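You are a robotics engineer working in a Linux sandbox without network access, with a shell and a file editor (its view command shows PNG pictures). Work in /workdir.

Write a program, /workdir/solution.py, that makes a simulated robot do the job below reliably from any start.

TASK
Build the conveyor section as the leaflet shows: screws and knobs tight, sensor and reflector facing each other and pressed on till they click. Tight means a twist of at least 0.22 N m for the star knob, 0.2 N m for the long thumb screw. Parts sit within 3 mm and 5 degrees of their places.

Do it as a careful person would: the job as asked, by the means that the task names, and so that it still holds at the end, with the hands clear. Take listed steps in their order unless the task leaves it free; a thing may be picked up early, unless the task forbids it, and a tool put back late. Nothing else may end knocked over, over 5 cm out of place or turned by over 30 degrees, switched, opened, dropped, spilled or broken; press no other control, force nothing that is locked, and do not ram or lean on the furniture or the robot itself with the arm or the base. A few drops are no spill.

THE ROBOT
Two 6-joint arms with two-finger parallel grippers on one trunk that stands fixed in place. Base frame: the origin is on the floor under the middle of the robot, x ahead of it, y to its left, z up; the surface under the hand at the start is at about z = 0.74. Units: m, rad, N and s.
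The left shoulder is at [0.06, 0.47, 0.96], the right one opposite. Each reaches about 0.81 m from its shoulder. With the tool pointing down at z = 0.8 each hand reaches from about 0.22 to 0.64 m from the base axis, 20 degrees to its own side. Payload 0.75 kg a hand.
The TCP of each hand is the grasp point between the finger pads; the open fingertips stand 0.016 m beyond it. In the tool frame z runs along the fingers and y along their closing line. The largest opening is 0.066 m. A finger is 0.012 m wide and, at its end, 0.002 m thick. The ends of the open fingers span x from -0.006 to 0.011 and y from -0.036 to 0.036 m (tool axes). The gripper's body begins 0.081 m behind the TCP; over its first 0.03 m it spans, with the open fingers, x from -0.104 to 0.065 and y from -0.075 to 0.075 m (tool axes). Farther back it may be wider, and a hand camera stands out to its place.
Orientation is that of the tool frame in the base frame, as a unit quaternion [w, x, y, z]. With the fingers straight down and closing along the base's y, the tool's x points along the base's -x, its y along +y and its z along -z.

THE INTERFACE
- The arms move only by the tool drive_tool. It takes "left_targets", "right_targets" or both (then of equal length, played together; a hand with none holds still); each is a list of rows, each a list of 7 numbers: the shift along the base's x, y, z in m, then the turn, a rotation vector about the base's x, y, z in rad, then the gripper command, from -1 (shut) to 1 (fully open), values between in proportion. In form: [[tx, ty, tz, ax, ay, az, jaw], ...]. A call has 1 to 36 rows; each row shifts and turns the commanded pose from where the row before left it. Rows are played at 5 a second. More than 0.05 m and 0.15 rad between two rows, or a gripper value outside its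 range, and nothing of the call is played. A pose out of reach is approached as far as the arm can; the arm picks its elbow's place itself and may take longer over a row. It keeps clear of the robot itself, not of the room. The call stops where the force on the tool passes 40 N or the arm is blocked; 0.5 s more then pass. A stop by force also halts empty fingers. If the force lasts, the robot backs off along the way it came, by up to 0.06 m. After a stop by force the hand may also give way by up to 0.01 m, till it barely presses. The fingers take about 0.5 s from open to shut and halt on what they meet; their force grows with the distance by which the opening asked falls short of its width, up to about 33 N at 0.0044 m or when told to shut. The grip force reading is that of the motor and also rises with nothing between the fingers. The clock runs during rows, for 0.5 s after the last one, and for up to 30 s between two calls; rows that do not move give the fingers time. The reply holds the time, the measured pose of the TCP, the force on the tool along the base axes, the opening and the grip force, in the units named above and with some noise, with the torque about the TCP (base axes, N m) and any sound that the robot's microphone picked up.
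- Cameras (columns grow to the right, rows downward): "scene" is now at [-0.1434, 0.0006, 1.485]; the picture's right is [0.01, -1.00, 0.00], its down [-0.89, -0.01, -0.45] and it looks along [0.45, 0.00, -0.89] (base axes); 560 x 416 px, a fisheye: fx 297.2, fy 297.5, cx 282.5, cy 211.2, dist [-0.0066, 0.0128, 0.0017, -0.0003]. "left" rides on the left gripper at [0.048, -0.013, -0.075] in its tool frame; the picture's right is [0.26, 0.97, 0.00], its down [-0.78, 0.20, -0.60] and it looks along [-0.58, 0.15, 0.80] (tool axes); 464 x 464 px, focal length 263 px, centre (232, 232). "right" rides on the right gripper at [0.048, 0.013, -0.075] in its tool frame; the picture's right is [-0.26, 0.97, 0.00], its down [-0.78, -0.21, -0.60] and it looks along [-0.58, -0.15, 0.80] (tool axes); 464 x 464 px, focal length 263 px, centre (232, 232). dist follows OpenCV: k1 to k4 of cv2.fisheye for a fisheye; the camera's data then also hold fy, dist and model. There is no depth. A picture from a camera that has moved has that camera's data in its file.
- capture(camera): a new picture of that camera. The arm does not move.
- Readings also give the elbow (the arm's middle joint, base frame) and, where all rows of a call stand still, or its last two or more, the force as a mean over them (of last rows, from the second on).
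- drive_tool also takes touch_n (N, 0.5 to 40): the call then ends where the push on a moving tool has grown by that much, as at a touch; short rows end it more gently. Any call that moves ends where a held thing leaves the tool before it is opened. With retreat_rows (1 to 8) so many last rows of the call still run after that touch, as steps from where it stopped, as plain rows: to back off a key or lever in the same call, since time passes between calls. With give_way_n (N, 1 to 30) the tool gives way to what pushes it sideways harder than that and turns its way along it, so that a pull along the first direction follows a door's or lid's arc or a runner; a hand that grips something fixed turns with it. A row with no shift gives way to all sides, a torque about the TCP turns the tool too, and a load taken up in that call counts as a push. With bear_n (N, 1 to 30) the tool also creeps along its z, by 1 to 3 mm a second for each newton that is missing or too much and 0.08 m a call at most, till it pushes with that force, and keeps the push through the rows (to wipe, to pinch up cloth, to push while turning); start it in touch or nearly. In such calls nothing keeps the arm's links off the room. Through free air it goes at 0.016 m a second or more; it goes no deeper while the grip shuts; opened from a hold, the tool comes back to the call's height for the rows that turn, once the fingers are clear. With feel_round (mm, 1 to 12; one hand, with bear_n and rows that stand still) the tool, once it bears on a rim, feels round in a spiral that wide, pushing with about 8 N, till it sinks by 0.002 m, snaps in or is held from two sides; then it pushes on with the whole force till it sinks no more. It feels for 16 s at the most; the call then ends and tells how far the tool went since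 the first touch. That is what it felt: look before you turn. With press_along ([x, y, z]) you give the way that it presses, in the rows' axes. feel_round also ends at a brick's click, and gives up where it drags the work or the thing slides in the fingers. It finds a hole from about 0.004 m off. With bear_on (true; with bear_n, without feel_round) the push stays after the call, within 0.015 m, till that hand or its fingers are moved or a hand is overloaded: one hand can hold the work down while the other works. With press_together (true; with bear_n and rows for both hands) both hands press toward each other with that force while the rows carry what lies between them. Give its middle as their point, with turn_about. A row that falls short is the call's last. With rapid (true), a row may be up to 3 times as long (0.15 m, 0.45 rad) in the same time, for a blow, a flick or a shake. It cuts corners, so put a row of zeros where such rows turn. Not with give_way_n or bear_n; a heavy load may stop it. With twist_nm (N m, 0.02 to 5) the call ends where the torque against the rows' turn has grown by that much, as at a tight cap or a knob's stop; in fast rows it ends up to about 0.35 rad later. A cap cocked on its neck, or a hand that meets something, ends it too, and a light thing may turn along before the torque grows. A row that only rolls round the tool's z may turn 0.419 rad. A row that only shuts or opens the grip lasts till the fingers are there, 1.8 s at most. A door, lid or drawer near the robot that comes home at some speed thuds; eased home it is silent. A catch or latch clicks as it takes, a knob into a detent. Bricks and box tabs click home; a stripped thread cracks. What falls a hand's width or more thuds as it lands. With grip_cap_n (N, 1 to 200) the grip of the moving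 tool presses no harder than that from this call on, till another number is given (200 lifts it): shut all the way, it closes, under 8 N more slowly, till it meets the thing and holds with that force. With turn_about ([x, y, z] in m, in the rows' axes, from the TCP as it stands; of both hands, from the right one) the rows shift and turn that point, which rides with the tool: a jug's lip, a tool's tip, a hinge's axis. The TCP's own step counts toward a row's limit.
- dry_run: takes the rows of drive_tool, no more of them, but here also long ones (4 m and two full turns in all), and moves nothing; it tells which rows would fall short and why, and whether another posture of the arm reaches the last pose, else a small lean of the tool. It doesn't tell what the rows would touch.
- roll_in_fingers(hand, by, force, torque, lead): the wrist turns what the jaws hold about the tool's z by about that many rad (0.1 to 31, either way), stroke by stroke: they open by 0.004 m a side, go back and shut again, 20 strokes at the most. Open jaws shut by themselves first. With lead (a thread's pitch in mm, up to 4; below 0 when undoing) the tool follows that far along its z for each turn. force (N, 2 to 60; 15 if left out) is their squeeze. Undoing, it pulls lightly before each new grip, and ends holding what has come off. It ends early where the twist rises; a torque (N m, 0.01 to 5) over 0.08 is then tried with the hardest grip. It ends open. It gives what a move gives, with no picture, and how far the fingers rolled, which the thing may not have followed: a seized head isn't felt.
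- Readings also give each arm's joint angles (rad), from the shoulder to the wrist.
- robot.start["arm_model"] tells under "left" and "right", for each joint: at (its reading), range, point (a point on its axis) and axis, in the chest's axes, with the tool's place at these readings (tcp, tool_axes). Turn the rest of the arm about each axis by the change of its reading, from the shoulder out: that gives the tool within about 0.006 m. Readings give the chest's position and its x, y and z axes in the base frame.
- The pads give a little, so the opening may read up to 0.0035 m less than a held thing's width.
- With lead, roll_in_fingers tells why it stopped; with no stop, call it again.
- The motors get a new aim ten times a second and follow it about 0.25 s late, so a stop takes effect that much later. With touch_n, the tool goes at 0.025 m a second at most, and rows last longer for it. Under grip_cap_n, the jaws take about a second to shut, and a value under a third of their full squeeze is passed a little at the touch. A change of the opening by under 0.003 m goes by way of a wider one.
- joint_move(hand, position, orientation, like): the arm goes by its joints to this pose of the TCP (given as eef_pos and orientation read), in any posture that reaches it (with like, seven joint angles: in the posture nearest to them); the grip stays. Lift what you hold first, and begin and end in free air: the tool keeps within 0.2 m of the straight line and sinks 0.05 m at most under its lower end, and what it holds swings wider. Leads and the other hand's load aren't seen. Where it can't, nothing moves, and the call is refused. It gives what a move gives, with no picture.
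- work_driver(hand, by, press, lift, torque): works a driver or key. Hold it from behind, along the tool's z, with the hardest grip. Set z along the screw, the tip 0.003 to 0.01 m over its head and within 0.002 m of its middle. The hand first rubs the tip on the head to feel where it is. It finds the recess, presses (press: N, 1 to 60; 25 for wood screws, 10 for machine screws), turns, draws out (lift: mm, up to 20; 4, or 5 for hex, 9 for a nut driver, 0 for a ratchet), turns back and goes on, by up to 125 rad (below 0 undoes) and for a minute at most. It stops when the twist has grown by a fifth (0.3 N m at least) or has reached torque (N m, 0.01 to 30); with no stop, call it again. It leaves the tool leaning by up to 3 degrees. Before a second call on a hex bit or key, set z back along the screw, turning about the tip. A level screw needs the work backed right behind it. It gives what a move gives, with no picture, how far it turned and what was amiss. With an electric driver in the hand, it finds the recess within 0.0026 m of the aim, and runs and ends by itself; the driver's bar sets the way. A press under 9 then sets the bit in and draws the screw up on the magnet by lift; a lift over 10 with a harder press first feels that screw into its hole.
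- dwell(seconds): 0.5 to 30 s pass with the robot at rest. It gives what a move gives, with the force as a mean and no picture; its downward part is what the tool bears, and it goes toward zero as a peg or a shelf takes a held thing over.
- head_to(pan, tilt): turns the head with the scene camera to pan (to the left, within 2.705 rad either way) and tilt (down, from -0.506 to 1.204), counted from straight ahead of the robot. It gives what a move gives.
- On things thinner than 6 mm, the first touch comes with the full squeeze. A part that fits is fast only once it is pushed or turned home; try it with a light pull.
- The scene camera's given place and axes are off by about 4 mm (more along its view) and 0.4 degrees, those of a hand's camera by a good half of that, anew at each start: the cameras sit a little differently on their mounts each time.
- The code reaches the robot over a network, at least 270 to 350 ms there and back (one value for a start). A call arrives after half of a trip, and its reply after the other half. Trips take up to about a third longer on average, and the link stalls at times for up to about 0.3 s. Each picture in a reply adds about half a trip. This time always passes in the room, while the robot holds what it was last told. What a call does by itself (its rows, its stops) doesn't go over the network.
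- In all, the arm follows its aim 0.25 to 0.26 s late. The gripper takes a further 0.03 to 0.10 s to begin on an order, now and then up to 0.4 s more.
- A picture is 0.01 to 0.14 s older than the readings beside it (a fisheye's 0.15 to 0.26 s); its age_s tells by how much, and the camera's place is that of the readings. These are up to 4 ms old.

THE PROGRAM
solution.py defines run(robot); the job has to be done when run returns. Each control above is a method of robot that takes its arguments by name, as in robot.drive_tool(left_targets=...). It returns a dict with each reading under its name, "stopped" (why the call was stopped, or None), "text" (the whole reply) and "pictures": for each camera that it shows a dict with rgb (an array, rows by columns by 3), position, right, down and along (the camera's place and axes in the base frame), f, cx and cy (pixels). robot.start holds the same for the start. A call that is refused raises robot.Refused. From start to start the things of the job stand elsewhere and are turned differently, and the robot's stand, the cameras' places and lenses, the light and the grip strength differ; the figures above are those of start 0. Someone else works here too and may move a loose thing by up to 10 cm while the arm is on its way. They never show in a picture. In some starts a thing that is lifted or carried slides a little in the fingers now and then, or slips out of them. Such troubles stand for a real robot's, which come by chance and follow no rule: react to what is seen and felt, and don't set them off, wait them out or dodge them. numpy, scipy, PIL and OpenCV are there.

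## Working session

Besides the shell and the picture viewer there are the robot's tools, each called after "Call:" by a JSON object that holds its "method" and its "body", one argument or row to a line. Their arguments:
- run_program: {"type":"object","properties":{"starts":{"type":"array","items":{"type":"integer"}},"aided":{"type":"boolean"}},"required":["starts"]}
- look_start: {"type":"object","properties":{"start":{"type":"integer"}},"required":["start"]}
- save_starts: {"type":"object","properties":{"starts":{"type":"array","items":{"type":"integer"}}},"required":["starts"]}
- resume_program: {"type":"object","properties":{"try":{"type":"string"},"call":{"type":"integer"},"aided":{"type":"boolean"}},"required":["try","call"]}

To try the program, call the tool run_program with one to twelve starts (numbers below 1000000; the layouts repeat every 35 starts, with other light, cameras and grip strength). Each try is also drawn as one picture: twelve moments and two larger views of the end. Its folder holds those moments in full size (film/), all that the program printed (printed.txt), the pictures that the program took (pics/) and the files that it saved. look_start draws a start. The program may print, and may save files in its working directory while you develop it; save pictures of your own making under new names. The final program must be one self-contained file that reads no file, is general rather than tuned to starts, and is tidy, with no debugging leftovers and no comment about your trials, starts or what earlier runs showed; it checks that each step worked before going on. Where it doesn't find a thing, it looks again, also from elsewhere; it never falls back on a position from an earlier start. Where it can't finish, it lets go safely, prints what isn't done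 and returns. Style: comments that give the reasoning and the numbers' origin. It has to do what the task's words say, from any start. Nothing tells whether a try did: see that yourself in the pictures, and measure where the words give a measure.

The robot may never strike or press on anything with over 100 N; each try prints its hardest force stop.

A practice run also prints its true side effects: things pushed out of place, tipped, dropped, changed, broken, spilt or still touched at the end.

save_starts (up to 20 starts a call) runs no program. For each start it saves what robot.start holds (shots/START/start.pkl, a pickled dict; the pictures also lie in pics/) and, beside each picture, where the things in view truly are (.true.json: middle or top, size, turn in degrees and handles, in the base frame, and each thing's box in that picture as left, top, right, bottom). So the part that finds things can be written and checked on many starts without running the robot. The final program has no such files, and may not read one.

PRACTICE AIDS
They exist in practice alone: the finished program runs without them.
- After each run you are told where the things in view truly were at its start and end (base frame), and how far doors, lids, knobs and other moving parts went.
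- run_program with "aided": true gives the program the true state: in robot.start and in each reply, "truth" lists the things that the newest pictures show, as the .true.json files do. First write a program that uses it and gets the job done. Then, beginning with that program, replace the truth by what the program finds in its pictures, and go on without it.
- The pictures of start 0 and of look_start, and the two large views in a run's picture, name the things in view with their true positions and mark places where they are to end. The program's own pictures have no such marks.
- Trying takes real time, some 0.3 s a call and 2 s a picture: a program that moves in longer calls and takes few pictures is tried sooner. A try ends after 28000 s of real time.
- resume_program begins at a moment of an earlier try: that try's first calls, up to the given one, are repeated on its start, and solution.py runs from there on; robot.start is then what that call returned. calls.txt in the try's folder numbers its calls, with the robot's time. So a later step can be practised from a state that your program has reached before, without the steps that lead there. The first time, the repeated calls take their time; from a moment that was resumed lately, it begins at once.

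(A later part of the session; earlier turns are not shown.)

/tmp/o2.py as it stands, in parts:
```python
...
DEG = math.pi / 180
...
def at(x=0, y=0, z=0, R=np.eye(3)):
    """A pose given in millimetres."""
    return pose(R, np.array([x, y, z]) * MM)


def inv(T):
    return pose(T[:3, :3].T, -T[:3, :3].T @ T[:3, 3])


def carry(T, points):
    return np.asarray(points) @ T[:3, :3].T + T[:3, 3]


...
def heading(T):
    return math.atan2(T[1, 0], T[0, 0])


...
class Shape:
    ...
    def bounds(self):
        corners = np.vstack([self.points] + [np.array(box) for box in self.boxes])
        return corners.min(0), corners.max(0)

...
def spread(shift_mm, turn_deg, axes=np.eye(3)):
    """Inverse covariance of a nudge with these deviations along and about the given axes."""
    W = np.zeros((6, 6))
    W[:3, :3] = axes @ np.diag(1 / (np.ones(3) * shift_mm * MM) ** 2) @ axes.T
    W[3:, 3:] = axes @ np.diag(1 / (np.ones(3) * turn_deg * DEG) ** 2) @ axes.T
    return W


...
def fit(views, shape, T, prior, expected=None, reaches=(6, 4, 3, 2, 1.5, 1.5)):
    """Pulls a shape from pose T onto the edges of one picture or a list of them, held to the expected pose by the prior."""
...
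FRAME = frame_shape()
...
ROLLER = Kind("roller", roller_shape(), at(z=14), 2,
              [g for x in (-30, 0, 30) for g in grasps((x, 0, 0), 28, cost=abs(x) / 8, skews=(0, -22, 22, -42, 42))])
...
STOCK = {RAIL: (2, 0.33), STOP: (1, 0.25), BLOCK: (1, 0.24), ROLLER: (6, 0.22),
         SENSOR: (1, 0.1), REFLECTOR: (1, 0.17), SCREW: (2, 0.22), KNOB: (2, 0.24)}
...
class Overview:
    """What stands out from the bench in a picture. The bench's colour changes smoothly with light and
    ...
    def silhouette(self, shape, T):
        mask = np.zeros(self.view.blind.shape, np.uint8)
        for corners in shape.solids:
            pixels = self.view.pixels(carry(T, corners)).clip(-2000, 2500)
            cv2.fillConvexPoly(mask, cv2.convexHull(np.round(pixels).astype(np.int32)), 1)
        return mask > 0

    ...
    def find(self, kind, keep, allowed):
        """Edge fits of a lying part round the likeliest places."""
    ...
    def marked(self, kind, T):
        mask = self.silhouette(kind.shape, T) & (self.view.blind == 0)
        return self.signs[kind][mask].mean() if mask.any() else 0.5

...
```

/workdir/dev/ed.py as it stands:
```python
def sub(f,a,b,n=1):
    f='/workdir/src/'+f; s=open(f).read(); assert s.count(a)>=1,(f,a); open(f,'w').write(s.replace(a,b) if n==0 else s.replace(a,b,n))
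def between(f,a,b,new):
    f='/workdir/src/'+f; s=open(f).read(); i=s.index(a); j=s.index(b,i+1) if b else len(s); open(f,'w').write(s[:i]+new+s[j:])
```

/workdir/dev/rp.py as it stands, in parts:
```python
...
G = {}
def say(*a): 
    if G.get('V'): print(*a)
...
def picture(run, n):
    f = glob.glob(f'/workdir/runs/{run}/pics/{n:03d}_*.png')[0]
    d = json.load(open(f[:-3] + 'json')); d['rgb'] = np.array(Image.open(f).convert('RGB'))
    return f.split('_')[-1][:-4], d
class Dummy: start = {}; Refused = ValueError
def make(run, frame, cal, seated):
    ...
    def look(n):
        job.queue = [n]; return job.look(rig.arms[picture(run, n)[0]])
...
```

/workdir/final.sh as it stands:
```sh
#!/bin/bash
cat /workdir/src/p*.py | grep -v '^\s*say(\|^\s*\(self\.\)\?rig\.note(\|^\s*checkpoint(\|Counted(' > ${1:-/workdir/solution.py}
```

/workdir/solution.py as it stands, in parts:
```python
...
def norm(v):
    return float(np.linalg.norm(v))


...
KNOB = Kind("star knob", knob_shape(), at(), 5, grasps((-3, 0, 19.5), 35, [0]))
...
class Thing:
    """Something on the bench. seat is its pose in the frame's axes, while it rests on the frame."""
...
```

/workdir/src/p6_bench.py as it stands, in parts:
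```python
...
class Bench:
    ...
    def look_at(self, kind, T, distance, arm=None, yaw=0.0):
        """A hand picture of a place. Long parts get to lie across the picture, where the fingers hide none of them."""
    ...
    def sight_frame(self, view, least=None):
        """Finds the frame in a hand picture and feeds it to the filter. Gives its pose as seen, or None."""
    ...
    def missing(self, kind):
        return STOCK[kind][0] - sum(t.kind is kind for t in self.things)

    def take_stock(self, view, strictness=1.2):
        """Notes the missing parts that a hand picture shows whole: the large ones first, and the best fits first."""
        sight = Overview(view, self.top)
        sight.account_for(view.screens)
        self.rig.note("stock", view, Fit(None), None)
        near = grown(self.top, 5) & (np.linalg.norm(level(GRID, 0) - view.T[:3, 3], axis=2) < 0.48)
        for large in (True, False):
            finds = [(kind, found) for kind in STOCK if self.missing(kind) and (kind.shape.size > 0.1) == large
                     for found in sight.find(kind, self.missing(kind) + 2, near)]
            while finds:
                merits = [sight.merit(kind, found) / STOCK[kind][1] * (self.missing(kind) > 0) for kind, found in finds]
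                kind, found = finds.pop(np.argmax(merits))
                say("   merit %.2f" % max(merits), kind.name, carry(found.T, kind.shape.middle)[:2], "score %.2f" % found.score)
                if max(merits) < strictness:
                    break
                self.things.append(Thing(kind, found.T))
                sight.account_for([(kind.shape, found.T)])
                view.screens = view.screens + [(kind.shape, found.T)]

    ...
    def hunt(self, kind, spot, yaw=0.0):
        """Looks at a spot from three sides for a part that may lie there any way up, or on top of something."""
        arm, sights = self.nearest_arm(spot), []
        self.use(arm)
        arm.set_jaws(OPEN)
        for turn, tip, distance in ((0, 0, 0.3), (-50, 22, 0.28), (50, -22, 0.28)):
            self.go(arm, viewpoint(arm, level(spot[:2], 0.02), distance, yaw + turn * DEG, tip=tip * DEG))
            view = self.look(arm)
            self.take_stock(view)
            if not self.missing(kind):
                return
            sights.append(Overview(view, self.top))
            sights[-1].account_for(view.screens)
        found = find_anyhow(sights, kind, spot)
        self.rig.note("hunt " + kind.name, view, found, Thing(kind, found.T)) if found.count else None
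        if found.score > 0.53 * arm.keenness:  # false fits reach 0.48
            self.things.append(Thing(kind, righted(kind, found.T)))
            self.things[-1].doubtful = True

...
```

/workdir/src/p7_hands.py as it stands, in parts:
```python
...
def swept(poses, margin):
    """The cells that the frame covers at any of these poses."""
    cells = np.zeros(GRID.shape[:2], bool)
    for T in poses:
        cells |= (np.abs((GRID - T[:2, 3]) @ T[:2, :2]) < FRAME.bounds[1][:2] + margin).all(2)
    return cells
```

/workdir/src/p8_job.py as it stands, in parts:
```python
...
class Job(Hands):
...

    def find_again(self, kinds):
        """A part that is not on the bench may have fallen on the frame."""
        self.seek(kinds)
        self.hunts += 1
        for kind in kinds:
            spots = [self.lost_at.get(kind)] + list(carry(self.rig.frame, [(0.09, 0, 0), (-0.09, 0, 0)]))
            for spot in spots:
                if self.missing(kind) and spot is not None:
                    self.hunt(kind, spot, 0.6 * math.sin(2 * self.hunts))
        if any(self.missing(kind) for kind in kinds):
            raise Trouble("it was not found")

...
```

```bash
cd /workdir; python3 - <<'E'
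exec(open('dev/ed.py').read())
sub('p6_bench.py','''        for large in (True, False):
            finds = [(kind, found) for kind in STOCK if self.missing(kind) and (kind.shape.size > 0.1) == large
                     for found in sight.find(kind, self.missing(kind) + 2, near)]
''','''        for large in (True, False):
            # A large part cannot lie flat on the bench inside the frame, but the gap between two rollers looks like one.
            finds = [(kind, found) for kind in STOCK if self.missing(kind) and (kind.shape.size > 0.1) == large
                     for found in sight.find(kind, self.missing(kind) + 2, near & ~(swept([self.rig.frame], 0) & large))
                     if not (large and self.in_frame(carry(found.T, kind.shape.middle)))]
''')
sub('p6_bench.py','''    def take_stock(self, view''','''    def in_frame(self, point, margin=0.0):
        return (np.abs(carry(inv(self.rig.frame), point)[:2]) < FRAME.bounds[1][:2] + margin).all()

    def take_stock(self, view''')
E
cat > dev/r2.py <<'E'
exec(open('/workdir/dev/rp.py').read())
which = sys.argv[1]
if which == 'a':
    job = make('042_start1116', (0.386, 0.217, -90), [409, 401, 411, 345], range(5)); groups = [((315, 317, 319),(0.52,0.36)), ((349, 351, 358),(0.387,0.29)), ((399, 401, 409),(0.38,0.34))]; ins=[322,409,418]
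else:
    job = make('042_start1065', (0.407, 0.141, -98), [423, 430, 425, 416], range(5)); groups = [((427, 430, 416),(0.43,0.3)), ((441, 416, 423),(0.48,0.35))]; ins=[416,427]
G['V'] = 1
for k in STOCK:
    if k is not ROLLER: STOCK[k] = (0, STOCK[k][1])
job.nearest_arm = lambda *a: job.rig.arms['left']
for g, spot in groups:
    job.things = job.things[:5]; job.queue = list(g); t=time.time()
    job.hunt(ROLLER, np.r_[spot, 0.76])
    print(g, 'found', [(np.round(t.centre,3), round(heading(t.T)/DEG), round(math.asin(t.T[2,0])/DEG), t.doubtful) for t in job.things[5:]], '%.1f s' % (time.time()-t))
E
sed -i 's/^        found = find_anyhow(sights, kind, spot)$/&\n        say("   anyhow %.2f of %.2f" % (found.score, arm.keenness), found.count and carry(found.T, kind.shape.middle))/' src/p6_bench.py
(python3 dev/r2.py a > /tmp/ra.txt 2>&1 & python3 dev/r2.py b > /tmp/rb.txt 2>&1; wait); cat /tmp/ra.txt /tmp/rb.txt
cat > dev/r3.py <<'E'
exec(open('/workdir/dev/rp.py').read())
def slots(job, n, occupied):
    v = job.at(n); seen = job.sight_frame(v, 0.4)
    if seen is None: print(n, 'no frame'); return
    out = []
    sight = Overview(v, job.top)
    for k in range(6):
        T = seen @ job.places[k].seat
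        f = fit(v, ROLLER.shape, T, spread(0.7, 0.3), reaches=(3, 2, 1.5, 1.5))
        m = sight.silhouette(ROLLER.shape, T) & (v.blind == 0)
        r, g, b = np.log(v.rgb[m].astype(float) + 10).T if m.any() else np.zeros((3, 1))
        out.append('%s %.2f/%.2f/%.2f' % ('X' if k in occupied else '.', f.score / job.rig.arms[v.side].keenness, f.count / ROLLER.shape.count, sight.marked(ROLLER, T)))
    print(n, ' | '.join(out))
if sys.argv[1] == 'a':
    job = make('042_start1075', (0.425, -0.143, -88), [300, 354, 406, 525, 424, 429, 518, 431], [])
    for n, o in ((300, 3), (354, 4), (406, 5), (424, 5), (426, 5), (429, 5), (431, 5)): slots(job, n, range(o))
    job = make('042_start1116', (0.386, 0.217, -90), [409, 401, 411, 345], [])
    for n in (345, 358, 409, 411, 401): slots(job, n, range(5))
    job = make('042_start1065', (0.407, 0.141, -98), [423, 430, 425, 416], [])
    for n in (423, 430, 425): slots(job, n, range(5))
else:
    for s, F in ((1075, (0.536, -0.097, -95)), (1116, (0.512, 0.147, -90)), (1065, (0.518, 0.104, -91)), (1127, (0.569, 0.083, 89)), (1072, (0.451, -0.03, -85))):
        ns = [int(f.split('/')[-1][:3]) for f in sorted(glob.glob(f'/workdir/runs/042_start{s}/pics/*_left.png'))][1:5]
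        job = make(f'042_start{s}', F, ns, [])
        for n in ns: slots(job, n, [])
E
(python3 dev/r3.py a > /tmp/ra.txt 2>&1 & python3 dev/r3.py b > /tmp/rb.txt 2>&1; wait); cat /tmp/ra.txt /tmp/rb.txt | grep -v "^cal.*True"
```

```text
cal 409 left True 0.51
cal 401 left True 0.54
cal 411 left True 0.50
cal 345 left True 0.53
   merit 1.00 roller [0.50845462 0.38184515] score 0.67
   merit 1.26 roller [0.74753943 0.3716874 ] score 0.31
   merit 0.00 roller [0.50860928 0.38121913] score 0.64
(315, 317, 319) found [(array([0.748, 0.372, 0.762]), 6, 0, False)] 2.3 s
   merit 0.14 roller [0.52828053 0.33601954] score 0.13
   merit 0.12 roller [0.50836764 0.38238545] score 0.52
   merit 0.52 roller [ 0.46619487 -0.03418337] score 0.35
   anyhow 0.58 of 0.52 [0.50813433 0.38216446 0.75456846]
(349, 351, 358) found [(array([0.508, 0.382, 0.755]), 143, -1, True)] 52.5 s
   merit 0.62 roller [0.50877762 0.38229513] score 0.61
   merit 0.26 roller [ 0.45964144 -0.04100784] score 0.19
   merit 1.78 roller [0.50888142 0.38213024] score 0.58
   merit 0.00 roller [0.54638582 0.35481795] score 0.30
(399, 401, 409) found [(array([0.509, 0.382, 0.755]), 144, 0, False)] 3.9 s
cal 423 left True 0.52
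cal 430 left True 0.59
cal 425 left True 0.55
cal 416 left True 0.57
   merit 0.07 roller [0.50364447 0.37599412] score 0.40
   merit 0.13 roller [ 0.39140829 -0.13578215] score 0.23
   merit 0.08 roller [0.52888275 0.39084896] score 0.19
   anyhow 0.39 of 0.56 [0.50372115 0.37274875 0.76041805]
(427, 430, 416) found [(array([0.504, 0.373, 0.76 ]), 75, 6, True)] 50.1 s
   merit 0.40 roller [0.72764706 0.22451381] score 0.28
   merit 0.08 roller [0.52888275 0.39084896] score 0.19
   merit 0.33 roller [ 0.34178348 -0.08905738] score 0.31
   anyhow 0.47 of 0.56 [0.503799   0.37277288 0.76027363]
(441, 416, 423) found [(array([0.504, 0.373, 0.76 ]), 75, 5, True)] 43.1 s
300 X 0.72/0.82/1.00 | X 1.11/0.74/1.00 | X 0.94/0.81/0.99 | . 0.28/0.82/0.17 | . 0.58/0.75/0.27 | . 0.92/0.75/1.00
354 X 0.65/0.82/1.00 | X 1.15/0.75/1.00 | X 0.99/0.83/0.99 | X 0.87/0.82/1.00 | . 0.56/0.75/0.26 | . 0.93/0.75/1.00
406 X 0.96/0.82/1.00 | X 1.15/0.76/1.00 | X 1.03/0.81/0.99 | X 0.97/0.83/1.00 | X 0.91/0.75/0.99 | . 0.93/0.75/1.00
424 X 1.32/0.89/0.95 | X 1.17/0.89/0.99 | X 1.06/0.93/0.96 | X 1.02/0.58/0.97 | X 0.73/0.45/0.99 | . 0.00/0.00/0.50
426 X 1.05/0.91/0.97 | X 1.10/0.96/0.99 | X 1.25/0.71/0.95 | X 0.85/0.50/0.95 | X 1.65/0.13/0.95 | . 0.00/0.00/0.50
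429 X 1.00/0.83/0.95 | X 1.04/0.84/0.98 | X 1.05/0.73/0.90 | X 1.36/0.48/0.93 | X 1.61/0.16/0.98 | . 0.00/0.00/0.50
431 X 0.97/0.89/0.97 | X 1.08/0.93/0.99 | X 1.40/0.37/1.00 | X 0.00/0.00/0.50 | X 0.00/0.00/0.50 | . 0.00/0.00/0.50
345 X 0.77/0.51/1.00 | X 1.15/0.82/1.00 | X 1.23/0.67/1.00 | X 1.17/0.69/1.00 | X 1.32/0.80/1.00 | . 0.72/0.73/1.00
358 X 0.79/0.55/1.00 | X 1.23/0.82/1.00 | X 1.46/0.59/1.00 | X 1.34/0.78/1.00 | X 1.29/0.78/1.00 | . 0.75/0.75/1.00
409 X 1.07/0.82/1.00 | X 1.31/0.65/1.00 | X 1.29/0.64/1.00 | X 1.29/0.78/1.00 | X 1.22/0.75/1.00 | . 0.65/0.76/1.00
411 X 1.18/0.98/1.00 | X 1.32/0.94/1.00 | X 1.30/0.90/1.00 | X 1.35/0.61/1.00 | X 1.23/0.45/1.00 | . 0.08/0.39/1.00
401 X 1.04/0.93/1.00 | X 1.35/0.93/1.00 | X 1.29/0.78/1.00 | X 1.47/0.75/1.00 | X 1.31/0.79/1.00 | . 0.24/0.83/1.00
423 X 1.10/0.87/1.00 | X 1.16/0.61/1.00 | X 1.07/0.76/1.00 | X 1.04/0.76/1.00 | X 1.11/0.74/1.00 | . 0.51/0.75/1.00
430 X 1.24/0.91/1.00 | X 1.26/1.00/1.00 | X 1.32/0.85/1.00 | X 1.07/0.86/1.00 | X 1.06/0.86/1.00 | . 0.41/0.84/0.72
425 X 1.06/0.94/1.00 | X 1.28/0.92/1.00 | X 1.08/0.90/1.00 | X 1.08/0.81/1.00 | X 0.92/0.45/1.00 | . 0.06/0.37/0.66
12 . 0.27/0.68/0.85 | . 0.05/0.78/0.29 | . 0.06/0.75/0.61 | . 0.11/0.72/0.34 | . 0.13/0.76/0.31 | . 0.44/0.63/0.81
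14 . 0.00/0.00/0.50 | . 0.03/0.42/0.36 | . 0.05/0.75/0.61 | . 0.13/0.74/0.33 | . 0.13/0.76/0.32 | . 0.43/0.70/0.89
18 . 0.35/0.46/0.88 | . 0.15/0.82/0.22 | . 0.10/0.85/0.54 | . 0.18/0.85/0.22 | . 0.11/0.84/0.22 | . 0.41/0.71/0.79
20 . 0.44/0.17/0.99 | . 0.02/0.61/0.24 | . 0.02/0.71/0.62 | . 0.08/0.73/0.35 | . 0.06/0.71/0.34 | . 0.33/0.49/0.97
12 . 0.36/0.78/0.96 | . 0.20/0.83/0.28 | . 0.39/0.79/0.47 | . 0.31/0.75/0.33 | . 0.13/0.77/0.29 | . 0.26/0.73/0.70
14 . 0.00/0.00/0.50 | . 0.18/0.49/0.40 | . 0.18/0.80/0.51 | . 0.09/0.71/0.36 | . 0.17/0.77/0.33 | . 0.30/0.67/0.83
17 . 0.64/0.55/0.91 | . 0.43/0.78/0.37 | . 0.72/0.84/0.29 | . 0.69/0.92/0.31 | . 0.45/0.73/0.18 | . 0.32/0.61/0.44
19 . 0.68/0.32/0.96 | . 0.21/0.59/0.18 | . 0.50/0.73/0.21 | . 0.54/0.87/0.28 | . 0.20/0.84/0.20 | . 0.15/0.62/0.60
12 . 0.46/0.78/0.98 | . 0.13/0.84/0.25 | . 0.11/0.80/0.48 | . 0.12/0.75/0.28 | . 0.14/0.78/0.26 | . 0.40/0.76/0.71
14 . 0.00/0.00/0.50 | . 0.09/0.51/0.36 | . 0.05/0.78/0.52 | . 0.11/0.74/0.32 | . 0.16/0.78/0.31 | . 0.41/0.69/0.83
18 . 0.57/0.38/0.99 | . 0.34/0.75/0.21 | . 0.77/0.85/0.28 | . 0.82/0.86/0.27 | . 0.35/0.80/0.17 | . 0.50/0.60/0.45
20 . 0.73/0.29/0.94 | . 0.13/0.58/0.14 | . 0.40/0.72/0.19 | . 0.41/0.94/0.25 | . 0.10/0.91/0.19 | . 0.10/0.70/0.60
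12 . 0.15/0.88/0.25 | . 0.12/0.88/0.24 | . 0.13/0.81/0.57 | . 0.15/0.81/0.27 | . 0.22/0.65/0.36 | . 0.39/0.35/0.89
14 . 0.10/0.40/0.53 | . 0.09/0.81/0.31 | . 0.08/0.75/0.68 | . 0.14/0.72/0.37 | . 0.21/0.76/0.50 | . 0.35/0.68/0.59
17 . 0.30/0.85/0.25 | . 0.16/1.01/0.19 | . 0.14/0.94/0.46 | . 0.11/0.88/0.19 | . 0.17/0.61/0.17 | . 0.51/0.48/0.68
19 . 0.25/0.58/0.33 | . 0.01/0.73/0.16 | . 0.14/0.88/0.50 | . 0.11/0.84/0.22 | . 0.10/0.66/0.40 | . 0.13/0.39/0.78
12 . 0.23/0.40/0.87 | . 0.18/0.65/0.20 | . 0.16/0.86/0.52 | . 0.20/0.85/0.23 | . 0.15/0.84/0.22 | . 0.51/0.73/0.75
14 . 0.00/0.00/0.50 | . 0.32/0.48/0.24 | . 0.14/0.83/0.67 | . 0.15/0.79/0.28 | . 0.14/0.80/0.28 | . 0.37/0.78/0.93
17 . 0.56/0.53/0.89 | . 0.39/0.68/0.12 | . 0.60/0.84/0.38 | . 0.71/0.83/0.19 | . 0.28/0.83/0.17 | . 0.36/0.64/0.60
19 . 0.10/0.09/0.52 | . 0.07/0.49/0.26 | . 0.12/0.78/0.39 | . 0.11/0.91/0.21 | . 0.09/0.85/0.22 | . 0.51/0.50/0.81
```

```bash
cd /workdir; python3 - <<'E'
exec(open('dev/ed.py').read())
sub('p6_bench.py','''near & ~(swept([self.rig.frame], 0) & large))
                     if not (large and self.in_frame(carry(found.T, kind.shape.middle)))]''','''near & ~(swept([self.rig.frame], 0) & large))
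                     if not (large and self.in_frame(carry(found.T, kind.shape.middle)))]''')
sub('p6_bench.py','''    def in_frame(self, point, margin=0.0):
        return (np.abs(carry(inv(self.rig.frame), point)[:2]) < FRAME.bounds[1][:2] + margin).all()
''','''    def in_frame(self, point):
        return (np.abs(carry(inv(self.rig.frame), point)[:2]) < FRAME.bounds[1][:2]).all()
''')
sub('p8_job.py','''    def find_again(self, kinds):''','''    def slot_taken(self, seat):
        """Whether a roller lies in a slot, by its edges and its colour from two sides.
        A roller scores 0.8 to 1.4, and a cross member or the plate beside an empty slot up to 0.65."""
        scores = []
        for yaw in (0.0, -0.6, 0.6):
            view = self.look_at(KNOB, self.rig.frame @ seat, 0.28, yaw=yaw)
            if (seen := self.sight_frame(view)) is not None:
                view.screens = [(FRAME, seen)]
                found = fit(view, ROLLER.shape, seen @ seat, spread(0.7, 0.3), reaches=(3, 2, 1.5, 1.5))
                if found.count > 0.45 * ROLLER.shape.count:
                    colour = Overview(view, self.top).marked(ROLLER, seen @ seat)
                    scores.append(colour * found.score / self.rig.arms[view.side].keenness)
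                    say("   slot %.2f" % scores[-1])
            if len(scores) == 2 or min(scores, default=1) < 0.6:
                break
        return len(scores) == 2 and min(scores) >= 0.6 and np.mean(scores) > 0.78

    def hunt(self, kind, spot, yaw=0.0):
        """A roller that has fallen over the frame may have dropped into a free slot."""
        slots = [(place, self.rig.frame @ place.seat) for place in self.places if place.kind is kind is ROLLER]
        for place, T in sorted(slots, key=lambda slot: norm(slot[1][:2, 3] - spot[:2])):
            free = all(norm(t.centre - T[:3, 3]) > 0.02 for t in self.things)
            if free and norm(T[:2, 3] - spot[:2]) < 0.1 and self.slot_taken(place.seat):
                self.fitted[place.name] = roller = Thing(ROLLER, T)
                roller.seat = place.seat
                return self.things.append(roller)
        super().hunt(kind, spot, yaw)

    def find_again(self, kinds):''')
E
cat > dev/r4.py <<'E'
exec(open('/workdir/dev/rp.py').read())
job = make('042_start1075', (0.425, -0.143, -88), [300, 354, 406, 525, 424, 429, 518, 431], range(1, 5))
G['V'] = 1
job.look_at = lambda *a, **k: job.look(job.rig.arms[picture('042_start1075', job.queue[0])[0]])
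job.queue = [426, 429, 431]; job.hunt(ROLLER, np.array([0.421, 0.006, 0.8])); print(sorted(job.fitted), job.queue, len(job.things))
G['V'] = 0
job = make('042_start1116', (0.386, 0.217, -90), [409, 401, 411, 345], range(5)); G['V'] = 1
job.queue = [351, 401, 349]; print(job.slot_taken(job.places[5].seat))
job.queue = [399, 401, 349]; print(job.slot_taken(job.places[0].seat))
job.queue = [347, 351, 349]; print(job.slot_taken(job.places[2].seat))
E
python3 dev/r4.py | grep -v "^cal.*True"; grep -n "def edges" -A24 src/p2_vision.py; ./final.sh; python3 dev/lint.py solution.py | grep -v "unused local"; for d in runs/042_*; do echo $d $(stat -c %y $d/pics/000_scene.png | cut -c12-19) $(stat -c %y $d/calls.txt | cut -c12-19); done
```

```text
   slot 0.94
   slot 0.86
['roller 1', 'roller 2', 'roller 3', 'roller 4', 'roller 5'] [431] 5
   slot 0.22
False
   slot 0.85
   slot 0.94
True
   slot 1.28
   slot 1.20
True
176:    def edges(self, shape, T):
177-        """The visible edge points of a shape at pose T, and their tangents."""
178-        eye = carry(inv(T), self.T[:3, 3])
179-        local, tangents = shape.outline(eye)
180-        points = carry(T, local)
181-        keep = np.flatnonzero(self.sees(self.pixels(points)))
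182-        keep = keep[~shape.hides(local[keep], eye)]
183-        sight, size = self.cone(shape, T)
184-        for other, where in self.screens:
185-            other_sight, other_size = self.cone(other, where)
186-            itself = other is shape and norm(where[:3, 3] - T[:3, 3]) <= 0.015
187-            if norm(sight - other_sight) < size + other_size and not itself:
188-                back = inv(where)
189-                keep = keep[~other.hides(carry(back, points[keep]), carry(back, self.T[:3, 3]), grow=0.5 * MM)]
190-        return points[keep], tangents[keep] @ T[:3, :3].T
191-
192-    def match(self, pixels, normals, reach):
193-        """For each point the offset along its normal to the likeliest parallel edge, and that edge's weight."""
194-        steps = np.arange(-reach - 1, reach + 1.01, 0.5)
195-        along = np.c_[normals[:, 1], -normals[:, 0]]
196-        gx = gy = 0
197-        for k in (-1.2, 0, 1.2):
198-            where = ((pixels + k * along)[:, None] + normals[:, None] * steps[:, None]).astype(np.float32)
199-            gx = gx + cv2.remap(self.gx, where, None, cv2.INTER_LINEAR) / 3
200-            gy = gy + cv2.remap(self.gy, where, None, cv2.INTER_LINEAR) / 3
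unused globals {'run'}
unused attrs set()
unknown attrs {'EDGE'}
long lines 0 lines 2651
runs/042_start1065 00:00:00 00:00:00
runs/042_start1066 00:00:00 00:00:00
runs/042_start1067 00:00:00 00:00:00
runs/042_start1068 00:00:00 00:00:00
runs/042_start1069 00:00:00 00:00:00
runs/042_start1071 00:00:00 00:00:00
runs/042_start1072 00:00:00 00:00:00
runs/042_start1073 00:00:00 00:00:00
runs/042_start1074 00:00:00 00:00:00
runs/042_start1075 00:00:00 00:00:00
runs/042_start1116 00:00:00 00:00:00
runs/042_start1127 00:00:00 00:00:00
```

```bash
cd /workdir; python3 - <<'E'
exec(open('dev/ed.py').read())
sub('p8_job.py','''                view.screens = [(FRAME, seen)]
''','')
sub('p8_job.py','''                return self.things.append(roller)
''','''                self.things.append(roller)
                return
''')
E
python3 dev/r4.py | grep -v "^cal.*True"; ./final.sh; python3 -m py_compile solution.py && python3 dev/lint.py solution.py | grep -v "unused local"
```

```text
   slot 0.94
   slot 0.86
['roller 1', 'roller 2', 'roller 3', 'roller 4', 'roller 5'] [431] 5
   slot 0.22
False
   slot 0.87
   slot 0.94
True
   slot 1.26
   slot 1.21
True
unused globals {'run'}
unused attrs set()
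unknown attrs {'EDGE'}
long lines 0 lines 2651
```

Call:
{"method": "run_program", "body": {
  "starts": [1116,1065,1075],
  "aided": false
}}

```text
start 1116: the program ran to its end; ended at 1843 s after 932 calls; force stops 0; side effects: none; picture: runs/043_start1116/film.png
truly, at the start (base frame, m): conveyor frame middle [0.512, 0.147, 0.785], turned -90.0 degrees; short steel roller middle [0.315, 0.491, 0.762], turned -91.0 degrees; short steel roller middle [0.365, 0.49, 0.762], turned -91.0 degrees; short steel roller middle [0.415, 0.489, 0.762], turned -91.0 degrees; short steel roller middle [0.465, 0.487, 0.762], turned -91.0 degrees; short steel roller middle [0.515, 0.486, 0.762], turned -91.0 degrees; short steel roller middle [0.565, 0.485, 0.762], turned -91.0 degrees; guide rail middle [0.305, 0.178, 0.751], turned -98.0 degrees; guide rail middle [0.457, 0.361, 0.751], turned 178.0 degrees; end stop middle [0.597, -0.226, 0.762], turned -168.0 degrees; star knob middle [0.326, -0.254, 0.752], turned -47.0 degrees; star knob middle [0.375, 0.204, 0.752], turned 112.0 degrees; long thumb screw middle [0.457, -0.296, 0.749], turned 67.0 degrees; long thumb screw middle [0.489, -0.075, 0.749], turned 93.0 degrees; light sensor middle [0.648, -0.103, 0.76], turned -63.0 degrees; reflector middle [0.387, 0.002, 0.76], turned 176.0 degrees
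truly, at the end (base frame, m): conveyor frame middle [0.385, 0.215, 0.785], turned -90.0 degrees; short steel roller middle [0.384, 0.214, 0.786], turned 180.0 degrees; short steel roller middle [0.385, 0.314, 0.786], turned 180.0 degrees; short steel roller middle [0.385, 0.364, 0.786], turned 180.0 degrees; short steel roller middle [0.385, 0.264, 0.786], turned 180.0 degrees; short steel roller middle [0.384, 0.164, 0.786], turned 180.0 degrees; short steel roller middle [0.386, 0.113, 0.786], turned 180.0 degrees; guide rail middle [0.463, 0.239, 0.807], turned -90.0 degrees; guide rail middle [0.308, 0.24, 0.807], turned 90.0 degrees; end stop middle [0.385, 0.064, 0.804], turned -90.0 degrees; star knob middle [0.308, 0.239, 0.83], turned 151.0 degrees; star knob middle [0.462, 0.238, 0.83], turned -88.0 degrees; long thumb screw middle [0.421, 0.058, 0.809], turned 157.0 degrees; long thumb screw middle [0.349, 0.059, 0.809], turned 72.0 degrees; light sensor middle [0.308, 0.139, 0.838], turned -90.0 degrees; reflector middle [0.462, 0.138, 0.838], turned -90.0 degrees
The conveyor section is built.

start 1065: the program ran to its end; ended at 1911 s after 1009 calls; force stops 0; side effects: none; picture: runs/043_start1065/film.png
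truly, at the start (base frame, m): conveyor frame middle [0.518, 0.104, 0.785], turned -91.0 degrees; short steel roller middle [0.315, 0.454, 0.762], turned -98.0 degrees; short steel roller middle [0.364, 0.447, 0.762], turned -98.0 degrees; short steel roller middle [0.414, 0.44, 0.762], turned -98.0 degrees; short steel roller middle [0.463, 0.433, 0.762], turned -98.0 degrees; short steel roller middle [0.513, 0.426, 0.762], turned -98.0 degrees; short steel roller middle [0.562, 0.419, 0.762], turned -98.0 degrees; guide rail middle [0.325, 0.069, 0.751], turned 88.0 degrees; guide rail middle [0.388, 0.125, 0.751], turned -95.0 degrees; end stop middle [0.458, -0.127, 0.762], turned -71.0 degrees; star knob middle [0.274, 0.076, 0.752], turned -90.0 degrees; star knob middle [0.63, -0.144, 0.752], turned 33.0 degrees; long thumb screw middle [0.349, -0.165, 0.75], turned -116.0 degrees; long thumb screw middle [0.623, -0.238, 0.749], turned 112.0 degrees; light sensor middle [0.316, -0.365, 0.76], turned 123.0 degrees; reflector middle [0.485, -0.207, 0.76], turned 89.0 degrees
truly, at the end (base frame, m): conveyor frame middle [0.404, 0.139, 0.785], turned -98.0 degrees; short steel roller middle [0.389, 0.038, 0.786], turned 172.0 degrees; short steel roller middle [0.402, 0.138, 0.786], turned 172.0 degrees; short steel roller middle [0.417, 0.237, 0.786], turned 172.0 degrees; short steel roller middle [0.423, 0.286, 0.786], turned 172.0 degrees; short steel roller middle [0.41, 0.188, 0.786], turned 172.0 degrees; short steel roller middle [0.395, 0.089, 0.786], turned 172.0 degrees; guide rail middle [0.483, 0.152, 0.807], turned 82.0 degrees; guide rail middle [0.331, 0.173, 0.807], turned 82.0 degrees; end stop middle [0.383, -0.01, 0.804], turned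 -98.0 degrees; star knob middle [0.484, 0.151, 0.83], turned -164.0 degrees; star knob middle [0.331, 0.173, 0.83], turned -157.0 degrees; long thumb screw middle [0.418, -0.021, 0.809], turned 39.0 degrees; long thumb screw middle [0.347, -0.011, 0.809], turned 75.0 degrees; light sensor middle [0.317, 0.074, 0.838], turned -97.0 degrees; reflector middle [0.47, 0.052, 0.838], turned -98.0 degrees
While fitting the near rail: the guide rail slipped out of the fingers.
While fitting the near star knob: the star knob has slid off the wrist's axis.
The conveyor section is built.

start 1075: the program ran to its end; ended at 2005 s after 1028 calls; force stops 0; side effects: none; picture: runs/043_start1075/film.png
truly, at the start (base frame, m): conveyor frame middle [0.536, -0.097, 0.785], turned -95.0 degrees; short steel roller middle [0.374, 0.346, 0.762], turned -91.0 degrees; short steel roller middle [0.424, 0.345, 0.762], turned -91.0 degrees; short steel roller middle [0.474, 0.344, 0.762], turned -91.0 degrees; short steel roller middle [0.524, 0.343, 0.762], turned -91.0 degrees; short steel roller middle [0.498, 0.183, 0.754], turned -39.0 degrees; short steel roller middle [0.624, 0.34, 0.762], turned -91.0 degrees; guide rail middle [0.319, 0.051, 0.751], turned -93.0 degrees; guide rail middle [0.387, 0.046, 0.751], turned -89.0 degrees; end stop middle [0.437, -0.478, 0.762], turned 67.0 degrees; star knob middle [0.606, -0.41, 0.752], turned -88.0 degrees; star knob middle [0.363, -0.24, 0.752], turned -63.0 degrees; long thumb screw middle [0.64, -0.326, 0.75], turned -14.0 degrees; long thumb screw middle [0.294, -0.333, 0.749], turned 145.0 degrees; light sensor middle [0.292, -0.256, 0.76], turned 143.0 degrees; reflector middle [0.33, -0.169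, 0.76], turned -98.0 degrees
truly, at the end (base frame, m): conveyor frame middle [0.423, -0.145, 0.785], turned -88.0 degrees; short steel roller middle [0.425, -0.197, 0.786], turned 2.0 degrees; short steel roller middle [0.421, -0.046, 0.786], turned 2.0 degrees; short steel roller middle [0.422, -0.147, 0.786], turned 2.0 degrees; short steel roller middle [0.427, -0.247, 0.786], turned 2.0 degrees; short steel roller middle [0.422, -0.098, 0.786], turned 2.0 degrees; short steel roller middle [0.419, 0.003, 0.786], turned 2.0 degrees; guide rail middle [0.499, -0.119, 0.807], turned 92.0 degrees; guide rail middle [0.346, -0.124, 0.807], turned -88.0 degrees; end stop middle [0.427, -0.295, 0.804], turned -89.0 degrees; star knob middle [0.499, -0.12, 0.83], turned 70.0 degrees; star knob middle [0.345, -0.124, 0.83], turned 70.0 degrees; long thumb screw middle [0.463, -0.301, 0.809], turned 136.0 degrees; long thumb screw middle [0.391, -0.303, 0.809], turned 102.0 degrees; light sensor middle [0.348, -0.224, 0.838], turned -88.0 degrees; reflector middle [0.502, -0.22, 0.838], turned -88.0 degrees
While fitting the roller 6: the roller slipped out of the fingers.
While fitting the far rail: the guide rail slipped out of the fingers.
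The conveyor section is built.
```

```bash
cd /workdir; for d in runs/04[0-3]_*; do echo $d $(stat -c '%w | %z' $d | cut -c1-19,38-58) $(ls $d/pics | wc -l); done | tail -32; ls -l --time-style=full-iso solution.py; cmp solution.py <(./final.sh /dev/stdout) && echo same; grep -n "say(\|note(\|checkpoint\|Counted\|open(" solution.py | head
```

```text
runs/040_start1046 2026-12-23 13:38:49 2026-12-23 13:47:00. 78
runs/041_start1054 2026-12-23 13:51:52 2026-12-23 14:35:04. 294
runs/041_start1055 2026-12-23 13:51:53 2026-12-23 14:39:59. 316
runs/041_start1056 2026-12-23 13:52:21 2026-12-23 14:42:11. 338
runs/041_start1059 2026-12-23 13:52:20 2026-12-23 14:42:25. 360
runs/041_start1060 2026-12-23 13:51:53 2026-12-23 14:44:42. 378
runs/041_start1061 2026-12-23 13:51:23 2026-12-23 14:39:07. 320
runs/041_start1062 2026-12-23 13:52:19 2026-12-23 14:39:04. 336
runs/041_start1063 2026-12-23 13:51:23 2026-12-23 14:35:08. 290
runs/041_start1070 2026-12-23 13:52:19 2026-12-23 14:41:31. 332
runs/041_start1081 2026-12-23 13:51:23 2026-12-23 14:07:56. 118
runs/041_start1086 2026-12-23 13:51:56 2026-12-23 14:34:22. 278
runs/041_start1092 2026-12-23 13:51:24 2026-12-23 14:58:20. 490
runs/042_start1065 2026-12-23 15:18:17 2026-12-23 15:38:31. 224
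runs/042_start1066 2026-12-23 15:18:15 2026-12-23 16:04:15. 308
runs/042_start1067 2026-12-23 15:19:12 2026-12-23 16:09:03. 348
runs/042_start1068 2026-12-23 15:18:44 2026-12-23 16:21:42. 430
runs/042_start1069 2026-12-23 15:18:43 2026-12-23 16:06:19. 322
runs/042_start1071 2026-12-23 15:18:16 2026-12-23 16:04:40. 298
runs/042_start1072 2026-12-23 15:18:47 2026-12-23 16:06:01. 310
runs/042_start1073 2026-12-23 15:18:17 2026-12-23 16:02:59. 296
runs/042_start1074 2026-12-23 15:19:17 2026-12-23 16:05:58. 312
runs/042_start1075 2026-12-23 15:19:19 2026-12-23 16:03:41. 514
runs/042_start1116 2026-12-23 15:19:17 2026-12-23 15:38:42. 212
runs/042_start1127 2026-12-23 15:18:46 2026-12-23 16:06:28. 340
runs/043_start1065 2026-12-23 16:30:28 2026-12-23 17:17:04. 336
runs/043_start1075 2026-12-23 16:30:29 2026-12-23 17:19:36. 370
runs/043_start1116 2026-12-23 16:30:28 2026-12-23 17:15:18. 324
-rw-r--r-- 1 agent agent 140719 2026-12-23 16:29:28.591921119 +0000 solution.py
same
```

View /workdir/runs/043_start1075/film.png

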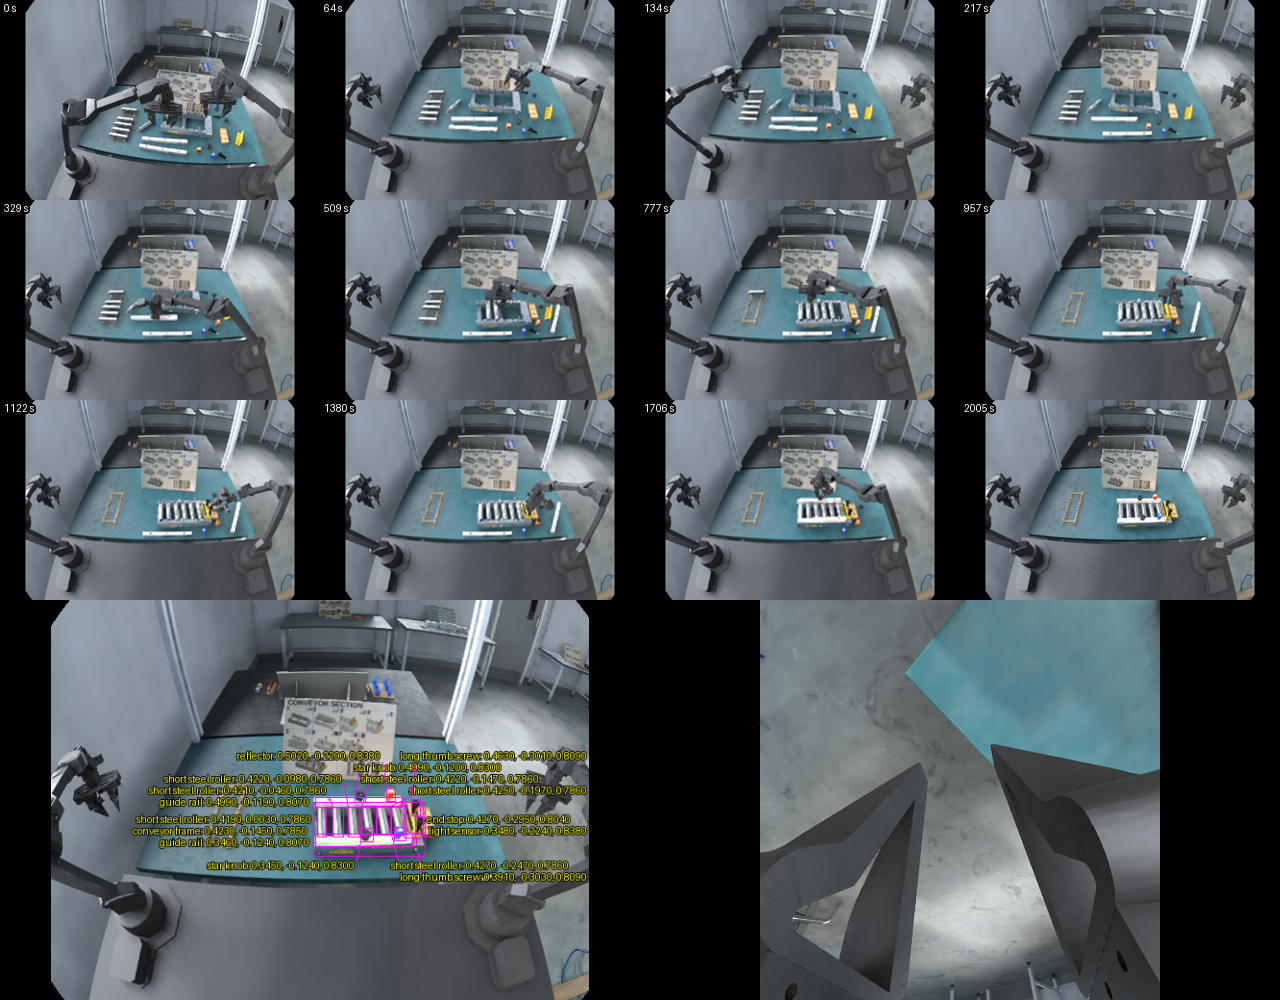

